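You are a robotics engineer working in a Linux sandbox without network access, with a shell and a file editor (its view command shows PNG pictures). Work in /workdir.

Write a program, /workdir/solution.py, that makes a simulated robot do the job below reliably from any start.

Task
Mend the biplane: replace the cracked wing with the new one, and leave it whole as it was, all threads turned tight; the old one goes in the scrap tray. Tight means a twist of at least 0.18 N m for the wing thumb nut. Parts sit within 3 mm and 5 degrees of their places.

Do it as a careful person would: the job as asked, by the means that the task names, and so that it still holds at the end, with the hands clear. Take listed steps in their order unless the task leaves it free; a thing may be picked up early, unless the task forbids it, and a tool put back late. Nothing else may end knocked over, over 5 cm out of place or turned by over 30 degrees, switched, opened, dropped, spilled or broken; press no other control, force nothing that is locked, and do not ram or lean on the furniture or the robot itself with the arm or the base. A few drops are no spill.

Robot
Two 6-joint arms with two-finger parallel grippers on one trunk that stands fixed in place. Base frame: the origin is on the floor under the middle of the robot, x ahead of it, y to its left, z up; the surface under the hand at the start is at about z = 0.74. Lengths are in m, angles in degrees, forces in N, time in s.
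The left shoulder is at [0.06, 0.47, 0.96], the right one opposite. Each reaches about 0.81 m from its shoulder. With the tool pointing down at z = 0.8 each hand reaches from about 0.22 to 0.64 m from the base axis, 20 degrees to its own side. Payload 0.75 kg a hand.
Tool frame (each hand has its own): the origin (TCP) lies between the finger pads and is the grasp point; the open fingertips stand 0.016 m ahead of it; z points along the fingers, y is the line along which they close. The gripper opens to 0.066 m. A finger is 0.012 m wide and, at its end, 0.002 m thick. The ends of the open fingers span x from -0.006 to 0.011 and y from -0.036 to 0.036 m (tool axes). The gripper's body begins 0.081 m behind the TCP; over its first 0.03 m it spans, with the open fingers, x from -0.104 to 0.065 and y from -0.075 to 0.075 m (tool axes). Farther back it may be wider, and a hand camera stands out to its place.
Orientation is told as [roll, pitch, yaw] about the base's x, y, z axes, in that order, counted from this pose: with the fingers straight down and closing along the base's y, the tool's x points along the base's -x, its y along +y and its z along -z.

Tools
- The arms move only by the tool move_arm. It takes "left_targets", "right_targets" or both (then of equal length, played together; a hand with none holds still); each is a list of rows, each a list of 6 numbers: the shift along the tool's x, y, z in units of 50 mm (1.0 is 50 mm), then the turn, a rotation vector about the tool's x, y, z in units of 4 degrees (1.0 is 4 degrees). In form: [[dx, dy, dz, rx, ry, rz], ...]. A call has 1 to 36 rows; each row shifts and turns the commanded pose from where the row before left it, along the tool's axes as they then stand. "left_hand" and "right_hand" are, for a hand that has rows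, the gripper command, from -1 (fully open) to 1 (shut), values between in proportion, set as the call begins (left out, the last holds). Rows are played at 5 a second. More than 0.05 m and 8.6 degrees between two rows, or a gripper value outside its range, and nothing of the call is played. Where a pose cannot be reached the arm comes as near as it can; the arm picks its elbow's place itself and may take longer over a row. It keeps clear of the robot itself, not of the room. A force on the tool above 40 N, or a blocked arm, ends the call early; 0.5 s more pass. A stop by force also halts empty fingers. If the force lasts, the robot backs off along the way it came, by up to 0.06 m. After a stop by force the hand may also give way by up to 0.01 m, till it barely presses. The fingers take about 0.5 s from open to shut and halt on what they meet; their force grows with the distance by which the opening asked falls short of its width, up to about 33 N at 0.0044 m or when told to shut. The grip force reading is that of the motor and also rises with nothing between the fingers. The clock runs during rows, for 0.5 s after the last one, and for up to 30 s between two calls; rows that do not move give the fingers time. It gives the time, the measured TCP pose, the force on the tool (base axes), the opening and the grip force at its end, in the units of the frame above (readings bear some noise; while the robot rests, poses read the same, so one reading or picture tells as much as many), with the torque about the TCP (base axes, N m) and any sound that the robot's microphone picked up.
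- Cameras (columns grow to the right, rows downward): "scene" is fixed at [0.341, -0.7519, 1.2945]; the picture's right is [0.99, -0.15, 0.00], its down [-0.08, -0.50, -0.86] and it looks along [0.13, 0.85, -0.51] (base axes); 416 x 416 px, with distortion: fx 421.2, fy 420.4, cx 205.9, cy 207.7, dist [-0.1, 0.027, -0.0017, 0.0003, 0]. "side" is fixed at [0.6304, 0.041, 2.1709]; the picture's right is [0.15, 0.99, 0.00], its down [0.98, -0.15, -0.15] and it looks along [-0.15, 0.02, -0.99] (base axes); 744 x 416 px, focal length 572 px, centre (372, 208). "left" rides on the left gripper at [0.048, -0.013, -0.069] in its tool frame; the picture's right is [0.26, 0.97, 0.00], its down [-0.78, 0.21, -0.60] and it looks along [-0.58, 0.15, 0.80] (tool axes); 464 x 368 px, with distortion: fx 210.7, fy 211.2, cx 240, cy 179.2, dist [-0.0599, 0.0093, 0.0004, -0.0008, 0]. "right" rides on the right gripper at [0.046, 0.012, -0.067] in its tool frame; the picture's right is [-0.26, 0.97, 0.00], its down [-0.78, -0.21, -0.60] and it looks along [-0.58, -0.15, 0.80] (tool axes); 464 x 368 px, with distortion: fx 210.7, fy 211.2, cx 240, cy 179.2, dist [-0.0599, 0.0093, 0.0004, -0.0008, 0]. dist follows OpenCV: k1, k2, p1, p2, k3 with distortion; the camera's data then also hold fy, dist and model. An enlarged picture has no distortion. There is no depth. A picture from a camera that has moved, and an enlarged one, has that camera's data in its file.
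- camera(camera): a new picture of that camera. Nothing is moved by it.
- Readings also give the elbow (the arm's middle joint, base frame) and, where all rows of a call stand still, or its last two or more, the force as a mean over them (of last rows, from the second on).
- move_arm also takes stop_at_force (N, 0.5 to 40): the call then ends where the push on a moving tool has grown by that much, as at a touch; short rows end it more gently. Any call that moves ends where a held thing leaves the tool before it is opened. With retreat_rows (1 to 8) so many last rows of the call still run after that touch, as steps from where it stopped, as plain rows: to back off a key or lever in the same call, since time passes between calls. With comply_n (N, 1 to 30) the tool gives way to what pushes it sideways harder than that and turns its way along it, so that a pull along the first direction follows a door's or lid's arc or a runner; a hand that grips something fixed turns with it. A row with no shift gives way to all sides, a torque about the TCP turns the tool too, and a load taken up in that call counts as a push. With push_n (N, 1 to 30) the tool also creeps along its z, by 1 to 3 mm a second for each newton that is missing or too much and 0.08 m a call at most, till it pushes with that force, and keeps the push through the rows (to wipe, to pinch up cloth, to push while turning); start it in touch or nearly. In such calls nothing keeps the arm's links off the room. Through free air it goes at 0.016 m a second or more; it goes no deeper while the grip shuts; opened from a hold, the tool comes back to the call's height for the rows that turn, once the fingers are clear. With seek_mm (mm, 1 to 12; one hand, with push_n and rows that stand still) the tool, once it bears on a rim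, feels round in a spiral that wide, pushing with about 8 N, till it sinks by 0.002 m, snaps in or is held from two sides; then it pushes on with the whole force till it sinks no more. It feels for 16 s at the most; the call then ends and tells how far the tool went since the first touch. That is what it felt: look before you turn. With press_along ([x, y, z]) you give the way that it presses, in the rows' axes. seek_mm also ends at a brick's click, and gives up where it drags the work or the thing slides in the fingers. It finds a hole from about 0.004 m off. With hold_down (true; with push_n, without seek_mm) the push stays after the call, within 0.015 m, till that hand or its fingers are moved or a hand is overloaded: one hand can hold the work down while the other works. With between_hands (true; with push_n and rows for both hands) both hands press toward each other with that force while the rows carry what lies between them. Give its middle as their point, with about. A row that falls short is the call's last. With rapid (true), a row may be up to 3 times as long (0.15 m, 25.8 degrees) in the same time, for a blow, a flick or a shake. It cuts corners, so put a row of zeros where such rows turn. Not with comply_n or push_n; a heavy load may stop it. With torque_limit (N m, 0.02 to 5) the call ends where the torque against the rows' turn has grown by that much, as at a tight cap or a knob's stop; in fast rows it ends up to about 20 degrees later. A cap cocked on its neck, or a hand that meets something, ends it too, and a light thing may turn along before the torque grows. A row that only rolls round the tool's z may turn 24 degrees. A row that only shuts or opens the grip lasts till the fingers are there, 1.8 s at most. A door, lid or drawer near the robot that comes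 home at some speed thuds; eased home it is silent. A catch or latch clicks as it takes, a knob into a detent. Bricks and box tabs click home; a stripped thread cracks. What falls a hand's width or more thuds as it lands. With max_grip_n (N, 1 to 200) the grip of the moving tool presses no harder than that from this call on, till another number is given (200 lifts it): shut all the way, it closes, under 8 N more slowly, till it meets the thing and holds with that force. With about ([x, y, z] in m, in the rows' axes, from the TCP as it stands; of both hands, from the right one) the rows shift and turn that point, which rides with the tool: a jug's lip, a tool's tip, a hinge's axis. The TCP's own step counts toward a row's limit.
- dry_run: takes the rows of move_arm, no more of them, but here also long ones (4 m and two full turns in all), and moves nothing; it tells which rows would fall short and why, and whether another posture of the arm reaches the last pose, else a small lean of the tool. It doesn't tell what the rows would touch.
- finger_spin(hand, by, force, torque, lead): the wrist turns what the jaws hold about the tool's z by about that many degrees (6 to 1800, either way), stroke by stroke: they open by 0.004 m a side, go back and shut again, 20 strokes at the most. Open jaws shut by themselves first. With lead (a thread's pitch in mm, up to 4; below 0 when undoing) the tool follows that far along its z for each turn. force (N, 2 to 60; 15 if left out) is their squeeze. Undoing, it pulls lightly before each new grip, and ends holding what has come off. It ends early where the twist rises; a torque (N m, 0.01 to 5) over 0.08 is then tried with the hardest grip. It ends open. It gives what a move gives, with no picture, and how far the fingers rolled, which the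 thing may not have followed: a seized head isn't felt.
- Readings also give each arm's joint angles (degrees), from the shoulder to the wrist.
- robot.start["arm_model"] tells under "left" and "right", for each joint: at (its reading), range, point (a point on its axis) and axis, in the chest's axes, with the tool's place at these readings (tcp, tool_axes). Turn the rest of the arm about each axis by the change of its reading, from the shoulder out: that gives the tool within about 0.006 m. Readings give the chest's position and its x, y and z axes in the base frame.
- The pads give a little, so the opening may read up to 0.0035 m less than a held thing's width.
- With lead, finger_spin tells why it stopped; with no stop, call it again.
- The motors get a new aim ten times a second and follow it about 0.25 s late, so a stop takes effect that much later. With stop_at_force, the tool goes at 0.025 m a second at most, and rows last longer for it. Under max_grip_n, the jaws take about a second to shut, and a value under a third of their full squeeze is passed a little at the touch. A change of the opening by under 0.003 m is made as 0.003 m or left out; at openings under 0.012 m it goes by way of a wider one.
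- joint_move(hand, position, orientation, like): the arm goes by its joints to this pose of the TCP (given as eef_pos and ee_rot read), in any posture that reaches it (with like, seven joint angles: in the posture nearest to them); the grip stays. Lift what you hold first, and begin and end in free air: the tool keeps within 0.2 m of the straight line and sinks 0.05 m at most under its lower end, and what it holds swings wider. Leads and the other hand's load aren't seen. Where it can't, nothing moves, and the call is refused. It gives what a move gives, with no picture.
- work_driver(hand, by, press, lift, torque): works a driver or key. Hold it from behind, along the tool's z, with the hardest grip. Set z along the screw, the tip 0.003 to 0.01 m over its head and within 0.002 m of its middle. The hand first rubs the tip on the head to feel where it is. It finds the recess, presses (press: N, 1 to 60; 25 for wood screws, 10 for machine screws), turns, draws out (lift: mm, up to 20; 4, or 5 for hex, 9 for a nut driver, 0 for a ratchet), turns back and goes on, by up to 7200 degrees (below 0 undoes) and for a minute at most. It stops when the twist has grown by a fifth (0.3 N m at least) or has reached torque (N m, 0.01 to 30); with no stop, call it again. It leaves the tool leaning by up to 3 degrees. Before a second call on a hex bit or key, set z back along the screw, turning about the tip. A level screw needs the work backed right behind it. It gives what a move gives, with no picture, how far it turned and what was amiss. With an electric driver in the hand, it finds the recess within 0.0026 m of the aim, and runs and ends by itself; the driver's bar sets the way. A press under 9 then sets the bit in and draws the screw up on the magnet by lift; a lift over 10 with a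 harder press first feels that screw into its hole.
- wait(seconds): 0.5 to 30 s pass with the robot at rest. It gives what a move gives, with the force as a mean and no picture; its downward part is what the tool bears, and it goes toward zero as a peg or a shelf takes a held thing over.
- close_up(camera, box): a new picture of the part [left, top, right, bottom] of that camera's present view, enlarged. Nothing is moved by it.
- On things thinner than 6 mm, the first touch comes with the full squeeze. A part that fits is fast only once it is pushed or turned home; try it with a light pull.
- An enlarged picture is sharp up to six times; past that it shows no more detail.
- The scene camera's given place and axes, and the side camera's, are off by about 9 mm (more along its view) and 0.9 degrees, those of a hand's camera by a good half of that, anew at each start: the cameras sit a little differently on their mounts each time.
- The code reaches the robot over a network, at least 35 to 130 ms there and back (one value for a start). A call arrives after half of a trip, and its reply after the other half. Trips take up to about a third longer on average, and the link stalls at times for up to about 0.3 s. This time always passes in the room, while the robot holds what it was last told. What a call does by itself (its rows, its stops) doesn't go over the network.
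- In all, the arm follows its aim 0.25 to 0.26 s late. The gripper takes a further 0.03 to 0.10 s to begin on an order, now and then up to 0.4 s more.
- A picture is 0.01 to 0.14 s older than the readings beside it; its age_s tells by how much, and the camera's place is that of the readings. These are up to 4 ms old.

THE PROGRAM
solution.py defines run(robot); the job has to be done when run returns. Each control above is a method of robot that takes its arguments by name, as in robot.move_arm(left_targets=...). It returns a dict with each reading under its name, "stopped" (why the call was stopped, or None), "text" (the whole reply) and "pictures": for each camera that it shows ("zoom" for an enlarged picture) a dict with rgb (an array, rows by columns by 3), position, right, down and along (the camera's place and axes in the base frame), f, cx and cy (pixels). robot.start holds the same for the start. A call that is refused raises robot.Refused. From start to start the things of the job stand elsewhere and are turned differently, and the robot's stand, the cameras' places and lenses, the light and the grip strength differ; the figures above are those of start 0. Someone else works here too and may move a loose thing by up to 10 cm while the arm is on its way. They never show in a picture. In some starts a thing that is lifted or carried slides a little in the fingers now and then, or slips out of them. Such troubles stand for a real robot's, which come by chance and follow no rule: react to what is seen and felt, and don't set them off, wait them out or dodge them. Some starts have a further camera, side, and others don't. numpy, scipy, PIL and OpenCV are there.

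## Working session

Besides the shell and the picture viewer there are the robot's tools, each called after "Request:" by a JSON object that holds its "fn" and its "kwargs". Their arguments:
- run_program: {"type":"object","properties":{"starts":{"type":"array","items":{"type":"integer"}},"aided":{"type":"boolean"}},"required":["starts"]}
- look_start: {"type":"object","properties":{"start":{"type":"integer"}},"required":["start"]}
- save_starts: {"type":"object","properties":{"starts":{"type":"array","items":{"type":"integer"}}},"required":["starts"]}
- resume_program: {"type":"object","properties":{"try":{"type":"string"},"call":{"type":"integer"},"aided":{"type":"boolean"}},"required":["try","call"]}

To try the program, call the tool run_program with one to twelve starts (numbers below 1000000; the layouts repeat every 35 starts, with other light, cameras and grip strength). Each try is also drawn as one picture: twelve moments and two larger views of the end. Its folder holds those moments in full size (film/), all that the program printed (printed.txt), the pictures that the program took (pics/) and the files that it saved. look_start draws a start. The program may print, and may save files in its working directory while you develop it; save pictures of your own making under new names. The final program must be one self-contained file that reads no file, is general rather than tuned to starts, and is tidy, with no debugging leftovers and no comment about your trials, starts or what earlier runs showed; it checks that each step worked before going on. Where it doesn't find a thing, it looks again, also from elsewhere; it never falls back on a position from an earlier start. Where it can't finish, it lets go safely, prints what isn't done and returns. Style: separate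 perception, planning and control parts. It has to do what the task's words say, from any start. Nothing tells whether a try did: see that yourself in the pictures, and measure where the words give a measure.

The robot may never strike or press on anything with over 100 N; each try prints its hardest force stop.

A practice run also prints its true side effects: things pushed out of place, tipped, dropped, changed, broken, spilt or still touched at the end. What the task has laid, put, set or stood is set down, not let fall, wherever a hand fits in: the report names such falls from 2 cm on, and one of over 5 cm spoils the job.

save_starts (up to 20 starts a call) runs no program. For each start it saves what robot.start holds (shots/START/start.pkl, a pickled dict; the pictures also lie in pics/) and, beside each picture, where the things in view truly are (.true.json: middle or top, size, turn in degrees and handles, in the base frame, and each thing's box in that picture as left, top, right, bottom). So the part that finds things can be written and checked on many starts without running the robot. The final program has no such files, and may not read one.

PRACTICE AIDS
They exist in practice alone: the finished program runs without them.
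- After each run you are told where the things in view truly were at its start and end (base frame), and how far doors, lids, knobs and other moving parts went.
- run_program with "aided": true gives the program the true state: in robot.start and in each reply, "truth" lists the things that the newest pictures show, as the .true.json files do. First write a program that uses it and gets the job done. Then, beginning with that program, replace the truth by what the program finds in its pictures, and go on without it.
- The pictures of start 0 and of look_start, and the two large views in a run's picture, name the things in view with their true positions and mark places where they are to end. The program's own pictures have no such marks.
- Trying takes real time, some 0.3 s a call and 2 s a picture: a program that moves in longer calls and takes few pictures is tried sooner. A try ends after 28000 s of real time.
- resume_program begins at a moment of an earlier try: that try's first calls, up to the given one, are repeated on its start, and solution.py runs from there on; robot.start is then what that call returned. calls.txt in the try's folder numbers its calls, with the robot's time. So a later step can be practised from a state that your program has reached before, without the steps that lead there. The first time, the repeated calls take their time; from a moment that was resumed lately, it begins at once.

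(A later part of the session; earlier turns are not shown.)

```bash
cd /workdir; cat src/g_arm.py src/h_hand.py src/i_plan.py src/j_scout.py
```

```text
# =============================================================================
# Control: kinematics and motion of one hand
# =============================================================================

JOINTS = [0, 1, 3, 4, 5, 6]
STRAIGHT_ELBOW = np.radians(14.0)


class Kinematics:
    """Forward and inverse kinematics of one arm, from the model that the robot gives."""

    def __init__(self, start, side):
        model = start["arm_model"][side]
        chest = pose(orthonormal(np.array(start["chest axes"], float).T), start["chest position"])
        self.at = np.radians(model["at"])[JOINTS]
        self.limits = np.radians(model["range"])[JOINTS]
        self.points = apply(chest, np.array(model["point"])[JOINTS])
        axes = np.array(model["axis"])[JOINTS] @ chest[:3, :3].T
        self.axes = axes / np.linalg.norm(axes, axis=1)[:, None]
        self.tool = chest @ pose(orthonormal(np.array(model["tool_axes"]).T), model["tcp"])
        self.shoulder = self.points[1]
        self.roll_sign = np.sign(self.axes[5] @ self.tool[:3, 2])
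        self.hand_length = norm(self.tool[:3, 3] - self.points[4])

    def forward(self, joints, with_jacobian=False):
        chain, axes, points = np.eye(4), [], []
        for axis, point, angle in zip(self.axes, self.points, joints - self.at):
            axes.append(chain[:3, :3] @ axis)
            points.append(apply(chain, point))
            rotation = cv2.Rodrigues(axis * angle)[0]
            chain = chain @ pose(rotation, point - rotation @ point)
        tool = chain @ self.tool
        if not with_jacobian:
            return tool
        return tool, np.vstack([np.cross(axes, tool[:3, 3] - np.array(points)).T, np.transpose(axes)])

    def inverse(self, goal, seed):
        joints = np.array(seed, float)
        for _ in range(40):
            tool, jacobian = self.forward(joints, True)
            error = difference(goal, tool)
            if abs(error).max() < 2e-6:
                break
            step = np.linalg.solve(jacobian.T @ jacobian + 1e-6 * np.eye(6), jacobian.T @ error)
            joints += step * min(1.0, 0.4 / abs(step).max())
            joints[2] = max(joints[2], STRAIGHT_ELBOW)
        return joints

    def posture(self, goal):
        """The elbow-up joint angles for a pose, with the wrist bent its usual way."""
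        wrist = goal[:3, 3] - self.hand_length * goal[:3, 2] - self.shoulder
        base = np.arctan2(wrist[1], wrist[0]) * np.sign(self.axes[0, 2])
        seed = np.r_[base, np.radians([25.0, 80.0, 0.0, 75.0, 0.0])]
        tool = self.forward(seed)
        seed[5] = np.radians(yaw_of(inverse(tool) @ goal)) * self.roll_sign
        joints = self.inverse(goal, seed)
        joints[3:] = wrap(joints[3:], 2 * np.pi)
        if joints[4] < 0:
            joints[3:] = wrap(joints[3:] * (1, -1, 1) + (np.pi, 0, np.pi), 2 * np.pi)
        return self.inverse(goal, joints)

    def allows(self, joints, margin=0.0):
        slack = np.radians(1.0 + margin)
        inside = (joints > self.limits[:, 0] + slack).all() and (joints < self.limits[:, 1] - slack).all()
        return bool(inside and joints[2] > STRAIGHT_ELBOW + 4 * slack)


class Setback(Exception):
    """A step did not work."""


class Lost(Setback):
    """A thing is not where it was last seen."""

    def __init__(self, thing, last_place, why="is not where it was last seen"):
        super().__init__(f"the {thing.name} {why}")
        self.thing, self.last_place = thing, last_place


class Dropped(Lost):
    """A part has left the fingers."""

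    def __init__(self, part, last_place):
        super().__init__(part, last_place, "slipped out of the fingers")


class Link:
    """The connection to the robot; keeps the newest readings."""

    def __init__(self, robot):
        self.robot, self.start, self.readings = robot, robot.start, robot.start

    def call(self, name, **arguments):
        try:
            reply = getattr(self.robot, name)(**arguments)
        except self.robot.Refused as refusal:
            raise Setback(f"the robot refused {name}: {refusal}")
        if "left_eef_pos" in reply:
            self.readings = reply
        return reply

    def picture(self, camera):
        return View(self.call("camera", camera=camera)["pictures"][camera])


MOST_ROWS, ROW_SHIFT, ROW_TURN = 36, 0.049, np.radians(8.5)
ROW_UNITS = np.array([0.05] * 3 + [np.radians(4.0)] * 3)
STILL = np.zeros(6)
OPEN = 0.066
HOVER = 5.5 * MM

# How far each joint trails its aim: by friction when it turns, and under the arm's weight.
FRICTION = np.radians([0.1, 0.8, 0.43, 0.13, 0.17, 0.16])
SAG_SHOULDER, SAG_ELBOW = np.radians([-0.76, -0.62, -0.27]), np.radians([0.0, -0.48, 0.0])
JOINT_STIFFNESS, WRIST_STIFFNESS = 220.0, 0.175  # N m a radian, N m a degree
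TAP = np.array([0.0025, 0.0025, 0.006])


class Hand:
    """Moves one tool to true poses, through the errors of its readings and the friction of its joints."""

    def __init__(self, link, world, side):
        self.link, self.world, self.side = link, world, side
        self.arm = Kinematics(link.start, side)
        self.sign = np.sign(self.arm.shoulder[1])
        self.load, self.load_pose = None, None
        self._joints = (None, None)
        self.aim = self.command(self.joints())
        view = View(link.start["pictures"][side])
        self.mount = find_mount(view, self.reading("width"), inverse(self.read_pose()) @ view.given)

    def reading(self, name):
        return self.link.readings[f"{self.side}_{name}"]

    def read_pose(self):
        rotation = Rotation.from_euler("xyz", self.reading("ee_rot"), degrees=True).as_matrix()
        return pose(rotation @ TOOL_DOWN, self.reading("eef_pos"))

    def joints(self):
        if self._joints[0] is not self.link.readings:
            seed = np.radians(self.reading("joint angles"))[JOINTS]
            self._joints = (self.link.readings, self.arm.inverse(self.read_pose(), seed))
        return self._joints[1]

    def pose(self, errors=None, joints=None):
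        """Where the tool truly is, as far as is known."""
        errors = self.world.arm_errors(self.side) if errors is None else errors
        joints = self.joints() if joints is None else joints
        return self.arm.forward(joints + errors[:6]) @ from_vector(errors[6:])

    def wrist_roll(self, goal=None):
        """How far the wrist is rolled about the tool's z, now or at a pose."""
        joints = self.joints() if goal is None else self.joints_for(goal)
        return float(np.degrees(joints[5]) * self.arm.roll_sign)

    def miss(self, goal):
        return difference(goal, self.pose())

    def joints_for(self, goal):
        """The joint readings at which the tool truly has this pose."""
        errors = self.world.arm_errors(self.side)
        return self.arm.posture(goal @ inverse(from_vector(errors[6:]))) - errors[:6]

    def reaches(self, goal, margin=0.0):
        joints = self.joints_for(goal)
        return norm(difference(goal, self.pose(joints=joints))) < 1e-3 and self.arm.allows(joints, margin)

    def radius(self, point):
        return norm((point - self.arm.shoulder)[:2])

    def outward(self, point):
        """The level direction from the shoulder to a point."""
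        return turn("z", bearing(point - self.arm.shoulder))[:3, 0]

    def aside(self, distance):
        """The sideways shift of the tool after which its camera sees past a load to what was under it."""
        return shift(y=-distance * np.sign(self.mount[1, 3]))

    def within_reach(self, goal):
        """The pose, drawn toward the shoulder as far as it takes to reach it."""
        for distance in np.arange(0.0, 0.3, 0.01):
            nearer = shift(*-distance * self.outward(goal[:3, 3])) @ goal
            if self.reaches(nearer, margin=0.5):
                return nearer
        return goal

    def follow(self, aims):
        """Take the aim through these poses; tells whether it got to the last."""
        rows, last = [], self.aim
        for aim in aims:
            start, step = last, to_vector(inverse(last) @ aim)
            parts = int(max(norm(step[:3]) / ROW_SHIFT, norm(step[3:]) / ROW_TURN)) + 1
            for k in range(1, parts + 1):
                following = start @ from_vector(step * k / parts)
                rows.append(to_vector(inverse(last) @ following))
                last = following
        return self.play(rows)

    def play(self, rows, **options):
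        """Play rows of shifts and rotation vectors; tells whether they ran to their end."""
        for first in range(0, len(rows), MOST_ROWS):
            batch = np.array(rows[first:first + MOST_ROWS])
            reply = self.link.call("move_arm", **{f"{self.side}_targets": (batch / ROW_UNITS).tolist()}, **options)
            for row in batch:
                self.aim = self.aim @ from_vector(row)
            cut_short = bool(reply["stopped"]) or "out of reach" in reply["text"]
            if cut_short:
                trace("CUT", extra(reply))  #DEV
                self.aim = self.command(self.joints()) @ turn("z", self.twist() / WRIST_STIFFNESS * bool(self.load))
            if self.load and self.reading("width") < self.load.width - 8 * MM:
                part, self.load = self.load, None
                raise Dropped(part, self.pose() @ self.load_pose)
            if cut_short:
                return False
        return True

    def command(self, joints, directions=0.0):
        """The aim that brings the joints to these angles when they turn in these directions."""
        levers = np.sin(np.cumsum(joints[[1, 2, 4]]))
        sag = np.array([0, SAG_SHOULDER @ levers, SAG_ELBOW @ levers, 0, 0, 0])
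        return self.arm.forward(joints + sag + FRICTION * directions)

    def correct_aim(self, shortfall):
        """The arm's own aim wanders from the sum of the rows; take it to lag by these joint angles."""
        self.aim = self.arm.forward(self.arm.inverse(self.aim, self.joints()) - shortfall)

    def path(self, target, step):
        """Joint angles along a straight line of the tool."""
        start = self.joints()
        ends = [self.arm.forward(joints)[:3, 3] for joints in (start, target)]
        turns = [self.arm.forward(start + (target - start) * t) for t in np.linspace(0, 1, 5)]
        angle = sum(norm(difference(a, b)[3:]) for a, b in zip(turns, turns[1:]))
        count = int(max(norm(ends[1] - ends[0]) / step, angle / np.radians(7.5))) + 1
        path = []
        for t in np.arange(count + 1) / count:
            blend = start + (target - start) * t
            path.append(self.arm.inverse(pose(self.arm.forward(blend)[:3, :3], ends[0] * (1 - t) + ends[1] * t), blend))
        return path

    def move(self, goal, step=0.03, learning=0.3):
        """Go straight to a pose, putting this share of what it misses down to the aim."""
        if not self.reaches(goal):
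            raise Setback(f"the {self.side} hand does not reach {goal[:3, 3].round(3)}")
        path = self.path(self.joints_for(goal), step)
        directions = [np.clip((b - a) * (len(path) - 1) / np.radians(0.15), -1, 1) for a, b in zip(path, path[1:])]
        aims = [self.command(joints, way) for joints, way in zip(path[1:], directions)]
        complete = self.follow(aims + [aims[-1], self.command(path[-1])])
        trace("move", self.side, goal[:3, 3] * 1000, self.miss(goal) * S6, self.reading("ft_force"))  #DEV
        if not complete or norm(self.miss(goal)[:3]) > 0.02:
            raise Setback(f"the {self.side} hand was held up on its way")
        self.correct_aim(learning * abs(directions[-1]) * np.clip(path[-1] - self.joints(), -0.03, 0.03))

    def ease(self, goal, step=0.005):
        """Go slowly to a pose at which the tool or its load may meet something."""
        self.move(goal, step, learning=0.0)

    def rise(self, height):
        if self.pose()[2, 3] < height - 0.01:
            self.move(self.within_reach(at_height(self.pose(), height)))

    def travel(self, goal, height):
        """Go to a pose, or as near as the arm reaches, by way of this height unless it is close by."""
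        way = self.miss(goal)
        if norm(way[:2]) + 0.1 * norm(way[3:]) > 0.025:
            self.rise(height)
            if goal[2, 3] < height - 0.01:
                self.move(self.within_reach(at_height(goal, height)), step=0.045)
        self.move(self.within_reach(goal))

    def servo(self, goal, tolerance, rise=MM, twist=1.0, tries=12, point=(0.0, 0.0, 0.0)):
        """Tap the arm through its joints' friction till this point of the tool is where it belongs.

        The tool's pose comes from the function `goal`. Tells whether it got there.
        """
        axes = turn("z", bearing(self.pose()[:3, 3] - self.arm.shoulder))[:3, :3]
        limits = np.array([tolerance, tolerance, rise])
        strength, before, moves = np.ones(3), None, 0
        for count in range(tries + 1):
            error = (apply(goal(), point) - apply(self.pose(), point)) @ axes
            twisted = moves < 3 and abs(self.miss(goal())[3:]).max() > np.radians(twist)
            off = abs(error) > limits
            if count == tries or not (off.any() or twisted):
                break
            if twisted or (abs(error) > limits + 2 * MM).any():
                self.move(goal(), learning=0.5)
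                before, moves = None, moves + 1
                continue
            if before is not None:
                progress = np.where(abs(before) > limits, 1 - error / (before + 1e-9), 1.0)
                strength *= np.where(progress < 0.3, 1.25, np.where(progress > 1.5, 0.75, 1.0))
                self.aim = shift(*(axes @ (-0.3 * error * (progress < 0.3)))) @ self.aim
            tap = off * np.sign(error) * np.minimum((TAP + 0.5 * abs(error)) * strength, 3 * TAP)
            centre = shift(*(axes @ (off * error))) @ self.command(self.joints())
            self.follow([shift(*(axes @ tap)) @ centre, centre])
            before = error
        trace("servo FAILED" if off.any() else "servo", count, moves, error * 1000, np.degrees(self.miss(goal())[3:]))  #DEV
        return not off.any()

    def before_dip(self, goal):
        """A pose, as near the present height as is safe, from which a dip ends at the goal."""
        depth = np.clip(self.pose()[2, 3] - goal[2, 3], HOVER - MM, HOVER + MM)
        joints = self.joints_for(goal)
        joints[1] += depth / self.arm.forward(joints, True)[1][2, 1]
        return self.pose(joints=joints)

    def dip(self, depth):
        """Sink by the shoulder alone, which keeps the tool from straying sideways; it gives way to what it meets."""
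        joints = self.joints()
        shoulder = np.eye(6)[1]
        angle = -depth / self.arm.forward(joints, True)[1][2, 1]
        aims = [self.command(joints + shoulder * angle * t, shoulder * np.sign(angle)) for t in (0.0, 0.25, 0.5, 0.75, 1.0, 1.0)]
        self.follow(aims)

    def press(self, joints, force):
        """Lean straight down with about this force, from the posture of these joint angles; the wrist keeps its roll."""
        per_newton = -self.arm.forward(joints, True)[1][2] * (0, 1, 1, 0, 0, 0) / JOINT_STIFFNESS
        end = self.arm.inverse(self.command(joints), joints) + force * per_newton
        for _ in range(2):
            start = self.arm.inverse(self.aim, self.joints())
            end[5] = start[5]
            self.follow([self.arm.forward(start + (end - start) * t) for t in (1 / 3, 2 / 3, 1)])
            lacking = force - self.reading("ft_force")[2]
            if abs(lacking) < 3.5:
                return
            trace("PRESS", force, self.reading("ft_force"))  #DEV
            self.correct_aim(0.6 * lacking * per_newton)

    def roll(self, degrees, rate=23.5, **options):
        """Turn the tool about its own axis, by `rate` degrees a row; tells whether it turned all the way."""
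        count = int(abs(degrees) / rate) + 1
        return self.play([[0, 0, 0, 0, 0, np.radians(degrees / count)]] * count, **options)

    def twist(self):
        """The torque with which the wrist rolls the tool, by its motor."""
        return -float(np.dot(self.reading("torque"), self.read_pose()[:3, 2]))

    def grip(self, part, place):
        """Shut the fingers on a part that has this pose."""
        self.set_grip(0.0)
        if abs(self.reading("width") - part.width) > 4 * MM:
            self.set_grip(OPEN)
            raise Setback(f"the fingers did not close on the {part.name}")
        self.load, self.load_pose = part, inverse(self.pose()) @ place

    def let_go(self, width=OPEN):
        self.load = None
        self.set_grip(width)

    def set_grip(self, width):
        self.play([STILL], **{f"{self.side}_hand": float(np.clip(1 - 2 * width / OPEN, -1, 1))})


# =============================================================================
# Planning: grasps, and room on the table
# =============================================================================

FINGERTIP = 16 * MM
TRANSIT = TABLE + 0.19
EASY_REACH = 0.548


def lattice(x, y, z):
    """Points, in metres, that cover a level rectangle given in millimetres."""
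    xs, ys = (np.linspace(low, high, int((high - low) / 20) + 2) for low, high in (x, y))
    return np.array([(a, b, z) for a in xs for b in ys]) * MM


def underside(part):
    corners = np.vstack(part.shape.solids) / MM
    return lattice(*zip(corners.min(0)[:2], corners.max(0)[:2]), corners[:, 2].min())


FINGERTIPS = lattice((-6, 11), (-38, 38), 16)
HAND_POINTS = np.vstack([FINGERTIPS, lattice((-25, 20), (-62, 62), -8), lattice((-104, 70), (-75, 75), -58)])


def grasp(part, flip=0.0, lean=0.0, depth=None):
    """The tool's pose in a part's frame, with the fingertips kept off the table."""
    depth = min(depth or part.depth, part.level - TABLE - MM) - 6 * MM * abs(np.sin(np.radians(lean)))
    return turn("z", flip) @ down(part.aside, 0, -depth, 0, lean) @ shift(z=-FINGERTIP)


def turns_of(shape):
    return np.arange(0.0, 360.0, min(shape.symmetry, 180.0))


class Room:
    """What stands on the table, and the spots that are kept for parts."""

    LEVELS = np.array([0.0, 0.031, 0.05, 0.12])

    def __init__(self, world):
        self.world, self.heights, self.spots = world, {}, {}

    @staticmethod
    def mark(heights, corners):
        cells = np.rint((corners[:, :2] - CELLS[0, 0]) / CELL).astype(np.int32)
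        covered = np.zeros(heights.shape, np.uint8)
        cv2.fillConvexPoly(covered, cv2.convexHull(np.ascontiguousarray(cells[:, ::-1])), 1)
        np.maximum(heights, covered * (corners[:, 2].max() - TABLE), out=heights)

    def distances(self, hand, but, on_bare_table=False):
        """For each level, how far each cell is from anything that stands higher, as this hand has seen the table."""
        heights = self.heights[hand] * (on_bare_table | (self.heights[hand] > self.LEVELS[-1]))
        places = {thing: self.world.place(thing) for thing in self.world.known}
        for thing, place in list(places.items()) + list(self.spots.items()) * on_bare_table:
            if thing not in but:
                for solid in thing.shape.solids:
                    self.mark(heights, apply(place, solid))
                if on_bare_table and isinstance(thing, Part) and not thing.carrier:
                    self.mark(heights, apply(place, lattice((-45, 45), (-45, 45), 0)))
        return CELL * np.array([cv2.distanceTransform((heights <= level).astype(np.uint8), cv2.DIST_L2, 5) for level in self.LEVELS])

    def clearance(self, distances, points):
        cells = np.clip(np.rint((points[..., :2] - CELLS[0, 0]) / CELL).astype(int), 0, np.array(CELLS.shape[:2]) - 1)
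        levels = np.maximum(np.searchsorted(self.LEVELS, points[..., 2] - TABLE - 5 * MM) - 1, 0)
        return distances[levels, cells[..., 0], cells[..., 1]].min(-1)

    def comfort(self, hand, tool, distances, lift=0.0):
        """How well a hand can work at this pose, and rise from it; the more the better."""
        if not (hand.reaches(tool, margin=1.0) and hand.reaches(shift(z=lift) @ tool, margin=0.5)):
            return -np.inf
        roll = abs(hand.wrist_roll(tool))
        stretch = hand.radius(tool[:3, 3] - hand.arm.hand_length * tool[:3, 2])
        room = min(self.clearance(distances, apply(tool, HAND_POINTS)), 0.02)
        return 10 * room - 3 * max(stretch - 0.52, 0) - 0.001 * max(roll - 90, 0) - 0.02 * max(roll - 160, 0)

    def best_tool(self, hand, tools, but, lift=0.0):
        distances = self.distances(hand, but)
        scores = [self.comfort(hand, tool, distances, lift) for tool in tools]
        if max(scores) == -np.inf:
            raise Setback(f"the {hand.side} hand does not reach {tools[0][:3, 3].round(3)}")
        return int(np.argmax(scores))

    def choose_grasp(self, hand, part, seats):
        """The grasp that suits where the part is, and one of the poses that it is to have on the stud."""
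        place = self.world.place(part)
        distances = self.distances(hand, [thing for thing in self.world.known if thing is part or thing.carrier or thing is part.carrier])
        lift = TRANSIT - part.seat
        for leans in ((0,), (12, -12, 24, -24)):
            options = [grasp(part, flip, lean) for flip in turns_of(part.shape) for lean in leans]
            scores = [self.comfort(hand, place @ option, distances, lift if part.carrier else 0.025)
                      + max([self.comfort(hand, seat @ option, distances, lift) for seat in seats], default=0.0)
                      for option in options]
            if max(scores) > -np.inf:
                return options[int(np.argmax(scores))]
        raise Setback(f"the {part.name} is out of reach")

    def reserve(self, hand, part, near):
        """Keep a spot for a part where there is room for it and for the hand."""
        distances = self.distances(hand, [part], on_bare_table=True)
        cells = CELLS[::2, ::2].reshape(-1, 2)
        cells = cells[distances[0, ::2, ::2].ravel() > 0.02]
        offsets = cells - hand.arm.shoulder[:2]
        radii, bearings = np.linalg.norm(offsets, axis=1), np.degrees(np.arctan2(offsets[:, 1], offsets[:, 0]))
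        costs = 0.1 * np.maximum(abs(radii - 0.41) - 0.08, 0) + 0.02 * np.linalg.norm(cells - near[:2], axis=1)
        body = np.vstack([underside(part), apply(grasp(part), HAND_POINTS)])
        best_score, best = 0.0, None
        for yaw in np.arange(-180, 180, 15):
            place = flat(0, 0, TABLE + part.height, yaw)
            usable = np.flatnonzero((abs(radii - 0.41) < 0.13) & (abs(wrap(yaw - bearings)) < 95))
            points = apply(place, body) + np.pad(cells[usable], ((0, 0), (0, 1)))[:, None]
            scores = np.minimum(self.clearance(distances, points), 0.04) - costs[usable]
            if len(usable) and scores.max() > best_score:
                best_score, best = scores.max(), shift(*cells[usable[np.argmax(scores)]]) @ place
        if best is None:
            raise Setback(f"there is no room on the table for the {part.name}")
        trace("spot", part.name, best[:3, 3] * 1000, round(yaw_of(best)), round(best_score, 3))  #DEV
        self.spots[part] = best


# =============================================================================
# Control: looking round
# =============================================================================

LOOKOUT = TABLE + 0.33


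class Scout:
    """Takes the hands' cameras to where they show what is looked for."""

    def __init__(self, hands, eyes):
        self.hands, self.eyes, self.world = hands, eyes, eyes.world

    def nearer_hand(self, place):
        return min(self.hands, key=lambda hand: hand.radius(place[:3, 3]))

    def lookout(self, hand, ahead, inward, lean):
        x, y, _ = hand.arm.shoulder
        return down(x + ahead, y - hand.sign * inward, LOOKOUT, 0.0, lean)

    def rest(self, hand):
        goal = self.lookout(hand, 0.24, 0.0, 0.0)
        if norm(hand.miss(goal)[:3]) > 0.03:
            hand.travel(goal, LOOKOUT)

    def clear_for(self, hand):
        for other in self.hands:
            if other is not hand:
                self.rest(other)

    def tour(self, hand):
        """Snapshots of the hand's half of the table."""
        self.clear_for(hand)
        shots = []
        for view in ((0.22, 0.37, 8), (0.25, 0.37, -22), (0.25, 0.0, -22), (0.22, 0.0, 8)):
            hand.travel(self.lookout(hand, *view), LOOKOUT)
            shots.append(Snapshot(hand))
        return shots

    def look_over(self, hand, place, roll=0.0):
        """A snapshot of a place from above; a hand that holds something looks past it."""
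        self.clear_for(hand)
        x, y, z = place[:3, 3]
        height = LOOKOUT if hand.load else np.clip(z + 0.2, TRANSIT + 0.02, LOOKOUT)
        over = down(x, y, height, bearing(hand.outward(place[:3, 3])) + roll)
        hand.travel(over @ hand.aside(0.2 if hand.load else 0.0), height)
        return Snapshot(hand)

    def search(self, thing, shots, hand=None):
        """Look closely at each place where the snapshots suggest the thing; tells whether it was found."""
        tried = []
        for guess in self.eyes.guesses(shots, thing):
            if len(tried) < 4 and all(norm(guess[:2, 3] - place[:2, 3]) > 0.06 for place in tried):
                tried.append(guess)
                looker = hand or self.nearer_hand(guess)
                if any(self.eyes.locate(self.look_over(looker, guess, roll), thing) for roll in (0.0, 50.0 * looker.sign)):
                    return True
        return False

    def find(self, thing, last_place, hand):
        """Find a thing anew: round its last place first, then all over the table."""
        for roll in (0.0, 70.0, -70.0):
            shot = self.look_over(hand, last_place, roll)
            if thing is not self.eyes.kit.plane:
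                self.eyes.sight_plane(shot)
            if self.eyes.locate(shot, thing):
                return
        if not self.search(thing, self.tour(hand), hand) and not self.search(thing, [s for h in self.hands if h is not hand for s in self.tour(h)]):
            raise Setback(f"the {thing.name} is nowhere to be seen")

    def confirm(self, hand, thing):
        """Measure a thing from above, or find it anew if it has moved."""
        place = self.world.place(thing)
        if not any(self.eyes.sight_any(self.look_over(hand, place, roll), thing) for roll in (0.0, -40.0 * hand.sign)):
            self.find(thing, place, hand)

    def check(self, hand, thing):
        """Measure a thing, and what the hand holds, from where the hand is."""
        shot = Snapshot(hand)
        if hand.load:
            self.eyes.sight_load(shot)
        if not self.eyes.sight_any(shot, thing):
            raise Lost(thing, self.world.place(thing))
        return shot
```

```bash
cd /workdir; cat src/b_kit.py src/f_eyes.py
```

```text
# =============================================================================
# The kit: shapes of the things, in millimetres. A part's origin is the middle
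# of the hole in its top face, with x along the wings' span and y to the tail.
# =============================================================================

TABLE = 0.74

# Weights of red, green and blue under which an edge shows best.
YELLOW, RED, BLUE = (0.4, 0.4, -0.8), (0.7, -0.9, 0.2), (-0.6, 0.0, 0.6)
SILVER, ORANGE, GREY = (-0.3, 0.0, 1.0), (1.0, -0.5, -0.5), (0.45, 0.35, 0.2)


def segment(a, b, side, colour, step=2.0, trim=0.8):
    """Samples of a straight edge: point, tangent, the side on which the colour is stronger, the colour."""
    a, b = np.array(a, float), np.array(b, float)
    length = norm(b - a)
    tangent = (b - a) / length
    count = max(1, round((length - 2 * trim) / step))
    along = trim + (np.arange(count) + 0.5) / count * (length - 2 * trim)
    side = np.array(side, float) - tangent * (tangent @ side)
    return [np.r_[(a + tangent * d) * MM, tangent, side / norm(side), colour] for d in along]


def arc(radius, z, degrees, outward, colour):
    """Samples of a level circle about the origin."""
    return [np.r_[radius * c * MM, radius * s * MM, z * MM, -s, c, 0, outward * c, outward * s, 0, colour]
            for c, s in zip(np.cos(np.radians(degrees)), np.sin(np.radians(degrees)))]


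def hole_edges(radius, colour, z=0.0):
    return arc(radius, z, np.arange(0, 360, 20), 1, colour)


def rounded(half_x, half_y, radius):
    """The corners of a rounded rectangle, counter-clockwise."""
    corners = []
    for quarter, (a, b) in enumerate(((1, 1), (-1, 1), (-1, -1), (1, -1))):
        for angle in np.radians(90 * quarter + np.array([0, 30, 60, 90])):
            corners.append((a * (half_x - radius) + radius * np.cos(angle), b * (half_y - radius) + radius * np.sin(angle)))
    return np.array(corners)


def block(x, y, z):
    """The corners, in metres, of a box with these three ranges."""
    return np.array([(a, b, c) for a in x for b in y for c in z]) * MM


def outline_edges(outline, colour, step, z=0.0):
    """Samples of each side of a level, counter-clockwise polygon."""
    return [segment((*a, z), (*b, z), (a[1] - b[1], b[0] - a[0], 0), colour, step, 0.4)
            for a, b in zip(outline, np.roll(outline, -1, 0))]


def prism(outline, height):
    return np.array([(x, y, z) for x, y in outline for z in (0, -height)]) * MM


class Shape:
    """What a thing looks like: a level patch of its paint, the convex solids that it fills, and its edges."""

    def __init__(self, paint, patch, solids, samples=(), symmetry=180.0, patch_height=0.0):
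        self.paint, self.patch, self.patch_height = paint, patch * MM, patch_height * MM
        self.solids, self.samples, self.symmetry = solids, np.array(samples), symmetry

    def edges(self, eye):
        """The edges that show from this point."""
        return self.samples

    def fine_yaws(self):
        """The turns to try round a good guess; a near-round thing may have any."""
        return np.arange(-15, 15, 3) if self.symmetry < 90 else (0, -1.5, 1.5, -3, 3)


class Wing(Shape):
    """A board with rounded tips, a stripe near each, and fine rib lines that show from close by."""

    RIBS_SHOW_WITHIN = 0.14

    def __init__(self, half_span, strutted, cracked_at=np.inf):
        edges, ribs = hole_edges(3.3, YELLOW), []
        for a in (1, -1):
            for b in (1, -1):
                edges += segment((0, b * 23, 0), (a * (half_span - 22), b * 23, 0), (0, -b, 0), YELLOW, step=3)
                middle = np.array([a * (half_span - 15), b * 8, 0])
                tip = [middle + 15 * np.array([a * np.cos(t), b * np.sin(t), 0]) for t in np.radians([0, 30, 60])]
                for p, q in zip(tip, tip[1:]):
                    edges += segment(p, q, middle - p, YELLOW)
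                for x in (a * 22 + b * 0.55, a * 40 + b * 0.55):
                    ribs += segment((x, -21, 0), (x, 21, 0), (b, 0, 0), YELLOW, step=5)
                if not strutted:
                    edges += segment((a * (62 + b * 3.4), -12.4, 0), (a * (62 + b * 3.4), 12.4, 0), (a * b, 0, 0), YELLOW)
                    edges += segment((a * 58.6, b * 12.4, 0), (a * 65.4, b * 12.4, 0), (0, b, 0), YELLOW)
            edges += segment((a * half_span, -8, 0), (a * half_span, 8, 0), (-a, 0, 0), YELLOW)
            for inset, side in ((22.35, -a), (13.5, a)):
                x = a * (half_span - inset)
                edges += segment((x, -20.5, 0), (x, 20.5, 0), (side, 0, 0), YELLOW)
        solids = [block((-half_span, half_span), (-23, 23), (-6, 0))]
        solids += [block((x - 3, x + 3), (-12, 12), (-48, -6)) for x in (-62, 62) if strutted]
        edges, self.ribs = (np.array([sample for sample in samples if sample[0] < cracked_at * MM]) for samples in (edges, ribs))
        super().__init__("yellow", rounded(half_span, 23, 15), solids, edges, 360.0 if np.isfinite(cracked_at) else 180.0)

    def edges(self, eye):
        return np.vstack([self.samples, self.ribs[np.linalg.norm(self.ribs[:, :3] - eye, axis=1) < self.RIBS_SHOW_WITHIN]])


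def nut_shape():
    angles = np.radians(np.arange(0, 360, 30))
    knob = 14.05 * np.c_[np.cos(angles), np.sin(angles)]
    edges = sum(outline_edges(knob, YELLOW, 1.6), hole_edges(3.15, YELLOW))
    return Shape("yellow", knob, [prism(knob, 9)], edges, symmetry=30.0)


class Tray(Shape):
    """A shallow tray with walls that lean outward, known by its silhouette."""

    def __init__(self):
        rim = rounded(135.5, 60.5, 12)
        super().__init__("orange", rim, [])
        self.tops, self.feet = outline_edges(rim, ORANGE, 6, -1), outline_edges(rounded(132, 57, 9), ORANGE, 6, -20)

    def edges(self, eye):
        edges = []
        for top, foot in zip(self.tops, self.feet):
            outward = np.cross(top[0][3:6], top[0][:3] - foot[0][:3])
            edges += foot if (eye - top[0][:3]) @ outward > 0 else top
        return np.array(edges)


class Cabin(Shape):
    """A block with a rounded top edge, known by its silhouette."""

    FILLET = 1.7 * MM

    def __init__(self):
        outline = rounded(12.1, 22.65, 4.1)
        super().__init__("red", outline, [prism(outline, 36)], hole_edges(3.0, RED, z=-1.6))
        self.tops, self.feet = (outline_edges(outline, RED, 1.5, z) for z in (0, -36))
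        self.corners = [segment((*p, 0), (*p, -36), (*-p, 0), RED, 3, 3) for p in outline]

    def edges(self, eye):
        facing = [(eye - side[0][:3]) @ side[0][6:9] < 0 for side in self.tops]
        tops, others = [], list(self.samples)
        for k, faces_eye in enumerate(facing):
            tops += [] if faces_eye else self.tops[k]
            others += (self.feet[k] if faces_eye else []) + (self.corners[k] if faces_eye != facing[k - 1] else [])
        tops = np.array(tops)
        outward = np.cross(tops[:, 3:6], eye - tops[:, :3])
        tops[:, :3] += self.FILLET * (tops[:, 6:9] - (0, 0, 1) + outward / np.linalg.norm(outward, axis=1)[:, None])
        return np.vstack([tops, others])


class Fuselage(Shape):
    """The origin is at the foot of the stud, on the floor of the notch that takes the lower wing."""

    def __init__(self):
        tailplane = np.array([(43, 112), (43, 127), (-43, 127), (-43, 112), (-9, 100), (9, 100)])
        solids = [block((-9, 9), (-56, -23.5), (-10, 21.8)), block((-9, 9), (23.5, 98), (-10, 21.8)),
                  block((-9, 9), (105, 132), (10, 50)), block((-3, 3), (-3, 3), (0, 59)),
                  block((-36, 36), (-65, -57), (5, 25)), block((-55, 55), (-51, 100), (-58, -46))]
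        super().__init__("yellow", tailplane, solids, symmetry=360.0, patch_height=17.6)
        self.flanks = {}
        for s in (1, -1):
            x, tops = s * 8.9, ((-50, -26), (26, 92))
            near, far = segment((x, -21, 0), (x, 21, 0), (0, 0, -1), BLUE), []
            for front, back in tops:
                near += segment((x, front, 21.8), (x, back, 21.8), (s, 0, -1), BLUE)
                far += segment((x, front, 21.8), (x, back, 21.8), (s, 0, 0), GREY, step=4)
            for y in (-23.5, 23.5):
                near += segment((x, y, 3), (x, y, 20), (0, y, 0), BLUE, step=1.5)
            tail = segment((s * 24, 127.2, 17.6), (s * 38, 127.2, 17.6), (0, -1, 0), YELLOW, step=1.5)
            tail += segment((s * 16, 102.7, 17.6), (s * 37, 110.5, 17.6), (0, 1, 0), YELLOW)
            tail += segment((s * 43.5, 113, 17.6), (s * 43.5, 121, 17.6), (-s, 0, 0), YELLOW)
            self.flanks[s] = near, far, tail

    def edges(self, eye):
        edges = []
        for s, (near, far, tail) in self.flanks.items():
            edges += tail + (near if s * eye[0] > 20 * MM else far if s * eye[0] < 9 * MM else [])
        toward, fan = bearing(eye), np.linspace(-75, 75, 9)
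        edges += arc(3, 49, toward + fan, -1, SILVER) + arc(3, 57.8, toward + 180 + fan, -1, SILVER)
        for angle in np.radians([toward - 90, toward + 90]):
            rim = 3 * np.array([np.cos(angle), np.sin(angle), 0])
            edges += segment(rim + (0, 0, 49), rim + (0, 0, 57), -rim, SILVER, step=1.0)
        return np.array(edges)


class Fingers:
    """The fingers at an opening, in the tool's frame."""

    LINES = (((8.52, 2.51, 15.0), (13.19, 12.45, -8.0), (1, 0.3, 0.3), 2.0),
             ((8.0, 0.05, 16.06), (-1.0, -0.1, 15.9), (0, -1, 0.3), 1.0),
             ((-2.47, 0.19, 13.0), (-21.63, 5.55, -40.0), (-0.5, -1, 0.3), 3.0))
    CORNERS = ((8.5, 0, 16), (8.5, 2.5, 16), (-2, 0, 16), (-2, 2.5, 16), (20, 26, -40), (20, 60, -50),
               (-30, 7, -62), (-30, 60, -62), (-22, 5, -40))

    def __init__(self, opening):
        self.samples, self.solids = [], []
        gap = np.array([0, opening / MM / 2, 0])
        for mirror in np.array([(1, 1, 1), (1, -1, 1)]):
            self.solids.append((self.CORNERS + gap) * mirror * MM)
            for a, b, side, step in self.LINES:
                self.samples += segment((a + gap) * mirror, (b + gap) * mirror, side * mirror, GREY, step, 0.5)

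    def edges(self, eye):
        return np.array(self.samples)


class Thing:
    """A thing of the job: the height of its origin, the thing that it is mounted on, and its slant if it lies askew."""

    def __init__(self, name, shape, level):
        self.name, self.shape, self.level = name, shape, level
        self.carrier, self.slant = None, None


class Part(Thing):
    """A thing that goes on the stud, with its top at `seat` above the table and a hole `bore` long.

    With its top at `gate` it enters the notch, the slots or the thread.
    It is held across `width`, with the TCP `aside` from its hole and the fingertips `depth` under its top.
    """

    def __init__(self, name, shape, seat, gate, height, bore, width, aside, depth):
        super().__init__(name, shape, TABLE + seat * MM)
        self.seat, self.gate = self.level, TABLE + gate * MM
        self.height, self.bore, self.width, self.aside, self.depth = np.array([height, bore, width, aside, depth]) * MM


STUD_TIP, NOTCH_FLOOR, PLANE_MIDDLE = TABLE + 0.117, TABLE + 0.058, np.array([0.0, 0.034, 0.0])
REST_TOP, TRAY_RIM, TRAY_FLOOR = TABLE + 0.014, TABLE + 0.022, TABLE + 0.004


class Kit:
    def __init__(self):
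        self.plane = Thing("biplane", Fuselage(), NOTCH_FLOOR)
        self.tray = Thing("scrap tray", Tray(), TRAY_RIM)
        self.old_wing = Part("cracked wing", Wing(100, False, cracked_at=38), 64, 86, 6, 6, 46, 28, 17)
        self.new_wing = Part("new wing", Wing(100, False), 64, 86, 6, 6, 46, 28, 17)
        self.cabin = Part("cabin", Cabin(), 100, 116, 36, 36, 45, 3, 16.5)
        self.upper_wing = Part("upper wing", Wing(112, True), 106, 112, 48, 6, 46, 28, 17)
        self.nut = Part("thumb nut", nut_shape(), 119, 125, 13, 13, 28, 0, 10.8)
        self.parts = [self.old_wing, self.new_wing, self.cabin, self.upper_wing, self.nut]
        self.wings = [self.old_wing, self.new_wing, self.upper_wing]
        self.things = [self.plane, self.tray] + self.parts
        self.new_wing.level = REST_TOP + self.new_wing.height
        for part in (self.old_wing, self.cabin, self.upper_wing, self.nut):
            part.carrier = self.plane

    def mounted(self):
        """The parts on the plane, from the bottom up."""
        return [part for part in self.parts if part.carrier is self.plane]


# =============================================================================
# Perception: finding the things in snapshots
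# =============================================================================

FREE_SPREAD = [0.02] * 3 + [0.08] * 3
SLANTS = [np.eye(4)] + [turn(axis, degrees) for axis, sizes in (("y", (12, 25)), ("x", (20,))) for size in sizes for degrees in (size, -size)]
HELD_SPREAD = [0.004, 0.002, 0.004, 0.015, 0.03, 0.1]


class Eyes:
    """Keeps the map in step with what the hands' cameras show."""

    def __init__(self, kit, world):
        self.kit, self.world = kit, world

    def screen(self, shot, but=()):
        """Mark what the hand and the known things hide in a snapshot."""
        others = [apply(self.world.seen_in(shot, thing), solid)
                  for thing in self.world.known if thing not in but for solid in thing.shape.solids]
        shot.view.screen_off(shot.own_solids() + others)

    def fit_near(self, shot, shape, guess, radius):
        """The fit of a shape that lies within `radius` of a guess."""
        if radius > 5 * MM:
            step = max(radius / 8, 2 * MM)
            guess = search_edges(shot.view, shape, guess, grid(radius, step, (-2 * step, 0, 2 * step)), np.arange(-8, 9, 2), step)
        guess = search_edges(shot.view, shape, guess, grid(3 * MM, MM), shape.fine_yaws(), 1.5 * MM)
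        return fit_edges(shot.view, shape, guess, FREE_SPREAD, reaches=(6, 4, 2.5, 2, 2))

    def take_in(self, shot, thing, fit):
        if thing.slant is not None:
            self.enter(thing, shot.camera() @ fit.placed)
            return True
        if thing.shape.symmetry < 90:
            self.world.loosen(thing, 0.0, thing.shape.symmetry)
        if self.world.update(shot, thing, fit, most_surprise=25):
            return True
        self.world.loosen(thing.carrier or thing, 0.02, 10.0)
        self.world.loosen(thing, 0.0, 2.0)
        return self.world.update(shot, thing, fit, most_surprise=60)

    def sight(self, shot, thing):
        """Measure a thing that is about where the map has it; tells whether it was there, and lies as it did."""
        self.screen(shot, but=[thing])
        guess = self.world.seen_in(shot, thing)
        if len(shown_edges(shot.view, thing.shape, guess)) < 30:
            return False
        for radius in (0.0, 0.016):
            fit = self.fit_near(shot, thing.shape, guess, radius)
            if fit.good:
                return self.take_in(shot, thing, fit)
        trace("no sight", thing.name, fit.matched, round(fit.share, 2))  #DEV
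        return False

    def rise_of(self, shot, thing):
        """How far a thing is above its level; None if too little of it shows."""
        self.screen(shot, but=[thing])
        fit = self.fit_near(shot, thing.shape, self.world.seen_in(shot, thing), 0.0)
        trace("rise of", thing.name, fit.matched, ((shot.camera() @ fit.placed)[2, 3] - thing.level) * 1000)  #DEV
        return (shot.camera() @ fit.placed)[2, 3] - thing.level if fit.matched >= 30 else None

    def top_wing(self):
        wings = [wing for wing in self.kit.wings if wing.carrier and wing.slant is None]
        return wings[-1] if wings else None

    def sight_plane(self, shot):
        nut = self.kit.nut
        free_nut = nut if nut.carrier and nut is not shot.load else None
        return any([self.sight(shot, thing) for thing in (self.top_wing(), self.kit.plane, free_nut) if thing])

    def sight_any(self, shot, thing):
        """Measure a thing; a mounted part goes by the plane."""
        if thing is self.kit.plane or thing.carrier and thing.slant is None:
            return self.sight_plane(shot)
        return self.sight(shot, thing)

    def sight_load(self, shot):
        """Measure how the held part sits in the fingers; tells whether that could be seen."""
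        hand, view = shot.hand, shot.view
        shape, prior = hand.load.shape, inverse(hand.mount) @ hand.load_pose
        view.screen_off(shot.fingers)
        slides = np.array([(x, 0, z) for x in np.arange(-10, 10.5, 1.25) for z in np.arange(-6, 6.5, 1.5)]) * MM
        for shifts, pitches in ((np.zeros((1, 3)), [0]), (slides, [0, 4, -4, 8, -8, 14, -14])):
            for pitch in pitches:
                tipped = prior @ turn("y", pitch)
                guess = search_edges(view, shape, tipped, shifts, shape.fine_yaws(), 1.5 * MM)
                fit = fit_edges(view, shape, guess, HELD_SPREAD, tipped, reaches=(6, 4, 2.5, 2, 2))
                if fit.good:
                    trace("load", hand.load.name, fit.matched, round(fit.share, 2), to_vector(inverse(prior) @ fit.placed) * S6)  #DEV
                    hand.load_pose = shot.load_pose = hand.mount @ fit.placed
                    return True
        trace("no load sight", hand.load.name, fit.matched, round(fit.share, 2))  #DEV
        return False

    def group(self, thing):
        """The loose thing that this is or is mounted on, all that moves with it, and what marks it from afar."""
        root = thing.carrier or thing
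        if root is self.kit.plane:
            return root, [root] + self.kit.mounted(), self.top_wing() or root
        return root, [root], root

    def levels(self, part):
        """The heights that a part's top may have where it lies level and loose."""
        floors = {self.kit.new_wing: [REST_TOP], self.kit.old_wing: [TRAY_FLOOR]}.get(part, [])
        return [floor + part.height for floor in floors + [TABLE]]

    def guesses(self, shots, thing):
        """The places of a thing that its colour suggests, the likeliest first."""
        root, group, mark = self.group(thing)
        levels = self.levels(root) + [root.seat, root.gate] * (root not in self.world.known) if root in self.kit.parts else [mark.level]
        found = []
        for shot in shots:
            self.screen(shot, but=group)
            for level in levels:
                found += [(*patch, level) for patch in find_patches(shot.chart(level + mark.shape.patch_height), mark.shape)]
        return [flat(x, y, level, yaw) for _, x, y, yaw, level in sorted(found, reverse=True)]

    def fits(self, shot, thing):
        """The good fits of a thing's mark in a snapshot; a part that was dropped may lie askew."""
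        root, group, mark = self.group(thing)
        guesses = self.guesses([shot], thing)[:5]
        flips = (0, 180) if mark.shape.symmetry == 360 else (0,)
        self.screen(shot, but=group)
        for slant in SLANTS if root in self.kit.parts else SLANTS[:1]:
            for guess in guesses if slant is SLANTS[0] else guesses[:2]:
                starts = [inverse(shot.camera()) @ guess @ slant @ turn("z", flip) for flip in flips]
                fit = max((self.fit_near(shot, mark.shape, start, 0.016) for start in starts), key=lambda f: f.share)
                trace("guess", mark.name, guess[:3, 3] * 1000, fit.matched, round(fit.share, 2))  #DEV
                if fit.good and not self.is_another(shot.camera() @ fit.placed, mark):
                    yield fit

    def is_another(self, place, mark):
        """Whether something of the same colour is known to be at this very place."""
        others = [thing for thing in self.world.known if thing is not mark and thing.shape.paint == mark.shape.paint]
        return any(norm(self.world.place(thing)[:3, 3] - place[:3, 3]) < 6 * MM for thing in others if thing is not self.kit.plane)

    def enter(self, part, place):
        """Enter a part at a measured pose: on the stud or loose, level or askew."""
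        plane, level = self.world.place(self.kit.plane), flat(*place[:3, 3], yaw_of(place))
        on_stud = self.kit.plane in self.world.known and norm(place[:2, 3] - plane[:2, 3]) < 5 * MM
        levels = [part.seat, part.gate] if part is self.kit.nut else [part.seat]
        nearest = min(levels if on_stud else self.levels(part), key=lambda z: abs(z - place[2, 3]))
        sure = 12.0 if part.width > np.ptp(part.shape.patch[:, 0]) - MM else 5.0
        askew = tilt_of(place) > sure or abs(nearest - place[2, 3]) > 5 * MM
        part.level, part.slant = (place[2, 3], inverse(level) @ place) if askew else (nearest, None)
        part.carrier = self.kit.plane if on_stud else None
        self.world.put(part, inverse(plane) @ level if on_stud else level, 0.5 * MM if on_stud else 0.1, 30.0)
        trace("enter", part.name, place[:3, 3] * 1000, round(tilt_of(place), 1), "askew", askew, "on stud", on_stud)  #DEV

    def locate(self, shot, thing):
        """Find a thing anywhere in a snapshot and enter it in the map; tells whether it was found."""
        root, _, mark = self.group(thing)
        before, was_known = self.world.place(root), root in self.world.known
        for fit in self.fits(shot, thing):
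            place = shot.camera() @ fit.placed
            if mark is not root:
                place = self.facing(shot, fit.placed) @ inverse(self.world.offset(mark))
            else:
                place = place @ turn("z", nearest_turn(before, place, root.shape.symmetry))
            if root in self.kit.parts:
                self.enter(root, place)
            else:
                self.world.put(root, place, 0.1, 30.0)
            fit.placed = fit.placed @ turn("z", nearest_turn(self.world.seen_in(shot, mark), fit.placed, mark.shape.symmetry))
            if mark.slant is not None or self.world.update(shot, mark, fit, most_surprise=60):
                return True
            self.world.put(root, before)
            if not was_known:
                self.world.forget(root)
        return False

    def facing(self, shot, wing):
        """The pose of a mounted wing, turned so that its y points to the plane's tail."""
        plane, drop = self.kit.plane, shift(z=self.kit.plane.level - self.top_wing().level)
        shot.view.screen_off(shot.own_solids() + [apply(wing, solid) for solid in self.top_wing().shape.solids])
        options = [wing @ turn("z", flip) for flip in (0, 180)]
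        fits = [self.fit_near(shot, plane.shape, option @ drop, 0.0) for option in options]
        trace("facing", [(f.matched, round(f.share, 2)) for f in fits])  #DEV
        return shot.camera() @ options[int(np.argmax([fit.matched for fit in fits]))]

    def table_heights(self, shots):
        for shot in shots:
            self.screen(shot)
        return chart_heights([shot.chart(TABLE) for shot in shots])


def nearest_turn(wanted, actual, symmetry):
    """The multiple of `symmetry` by which to turn a pose about its z so that it comes nearest to another."""
    twist = yaw_of(inverse(actual) @ wanted)
    return twist - wrap(twist, symmetry)
```

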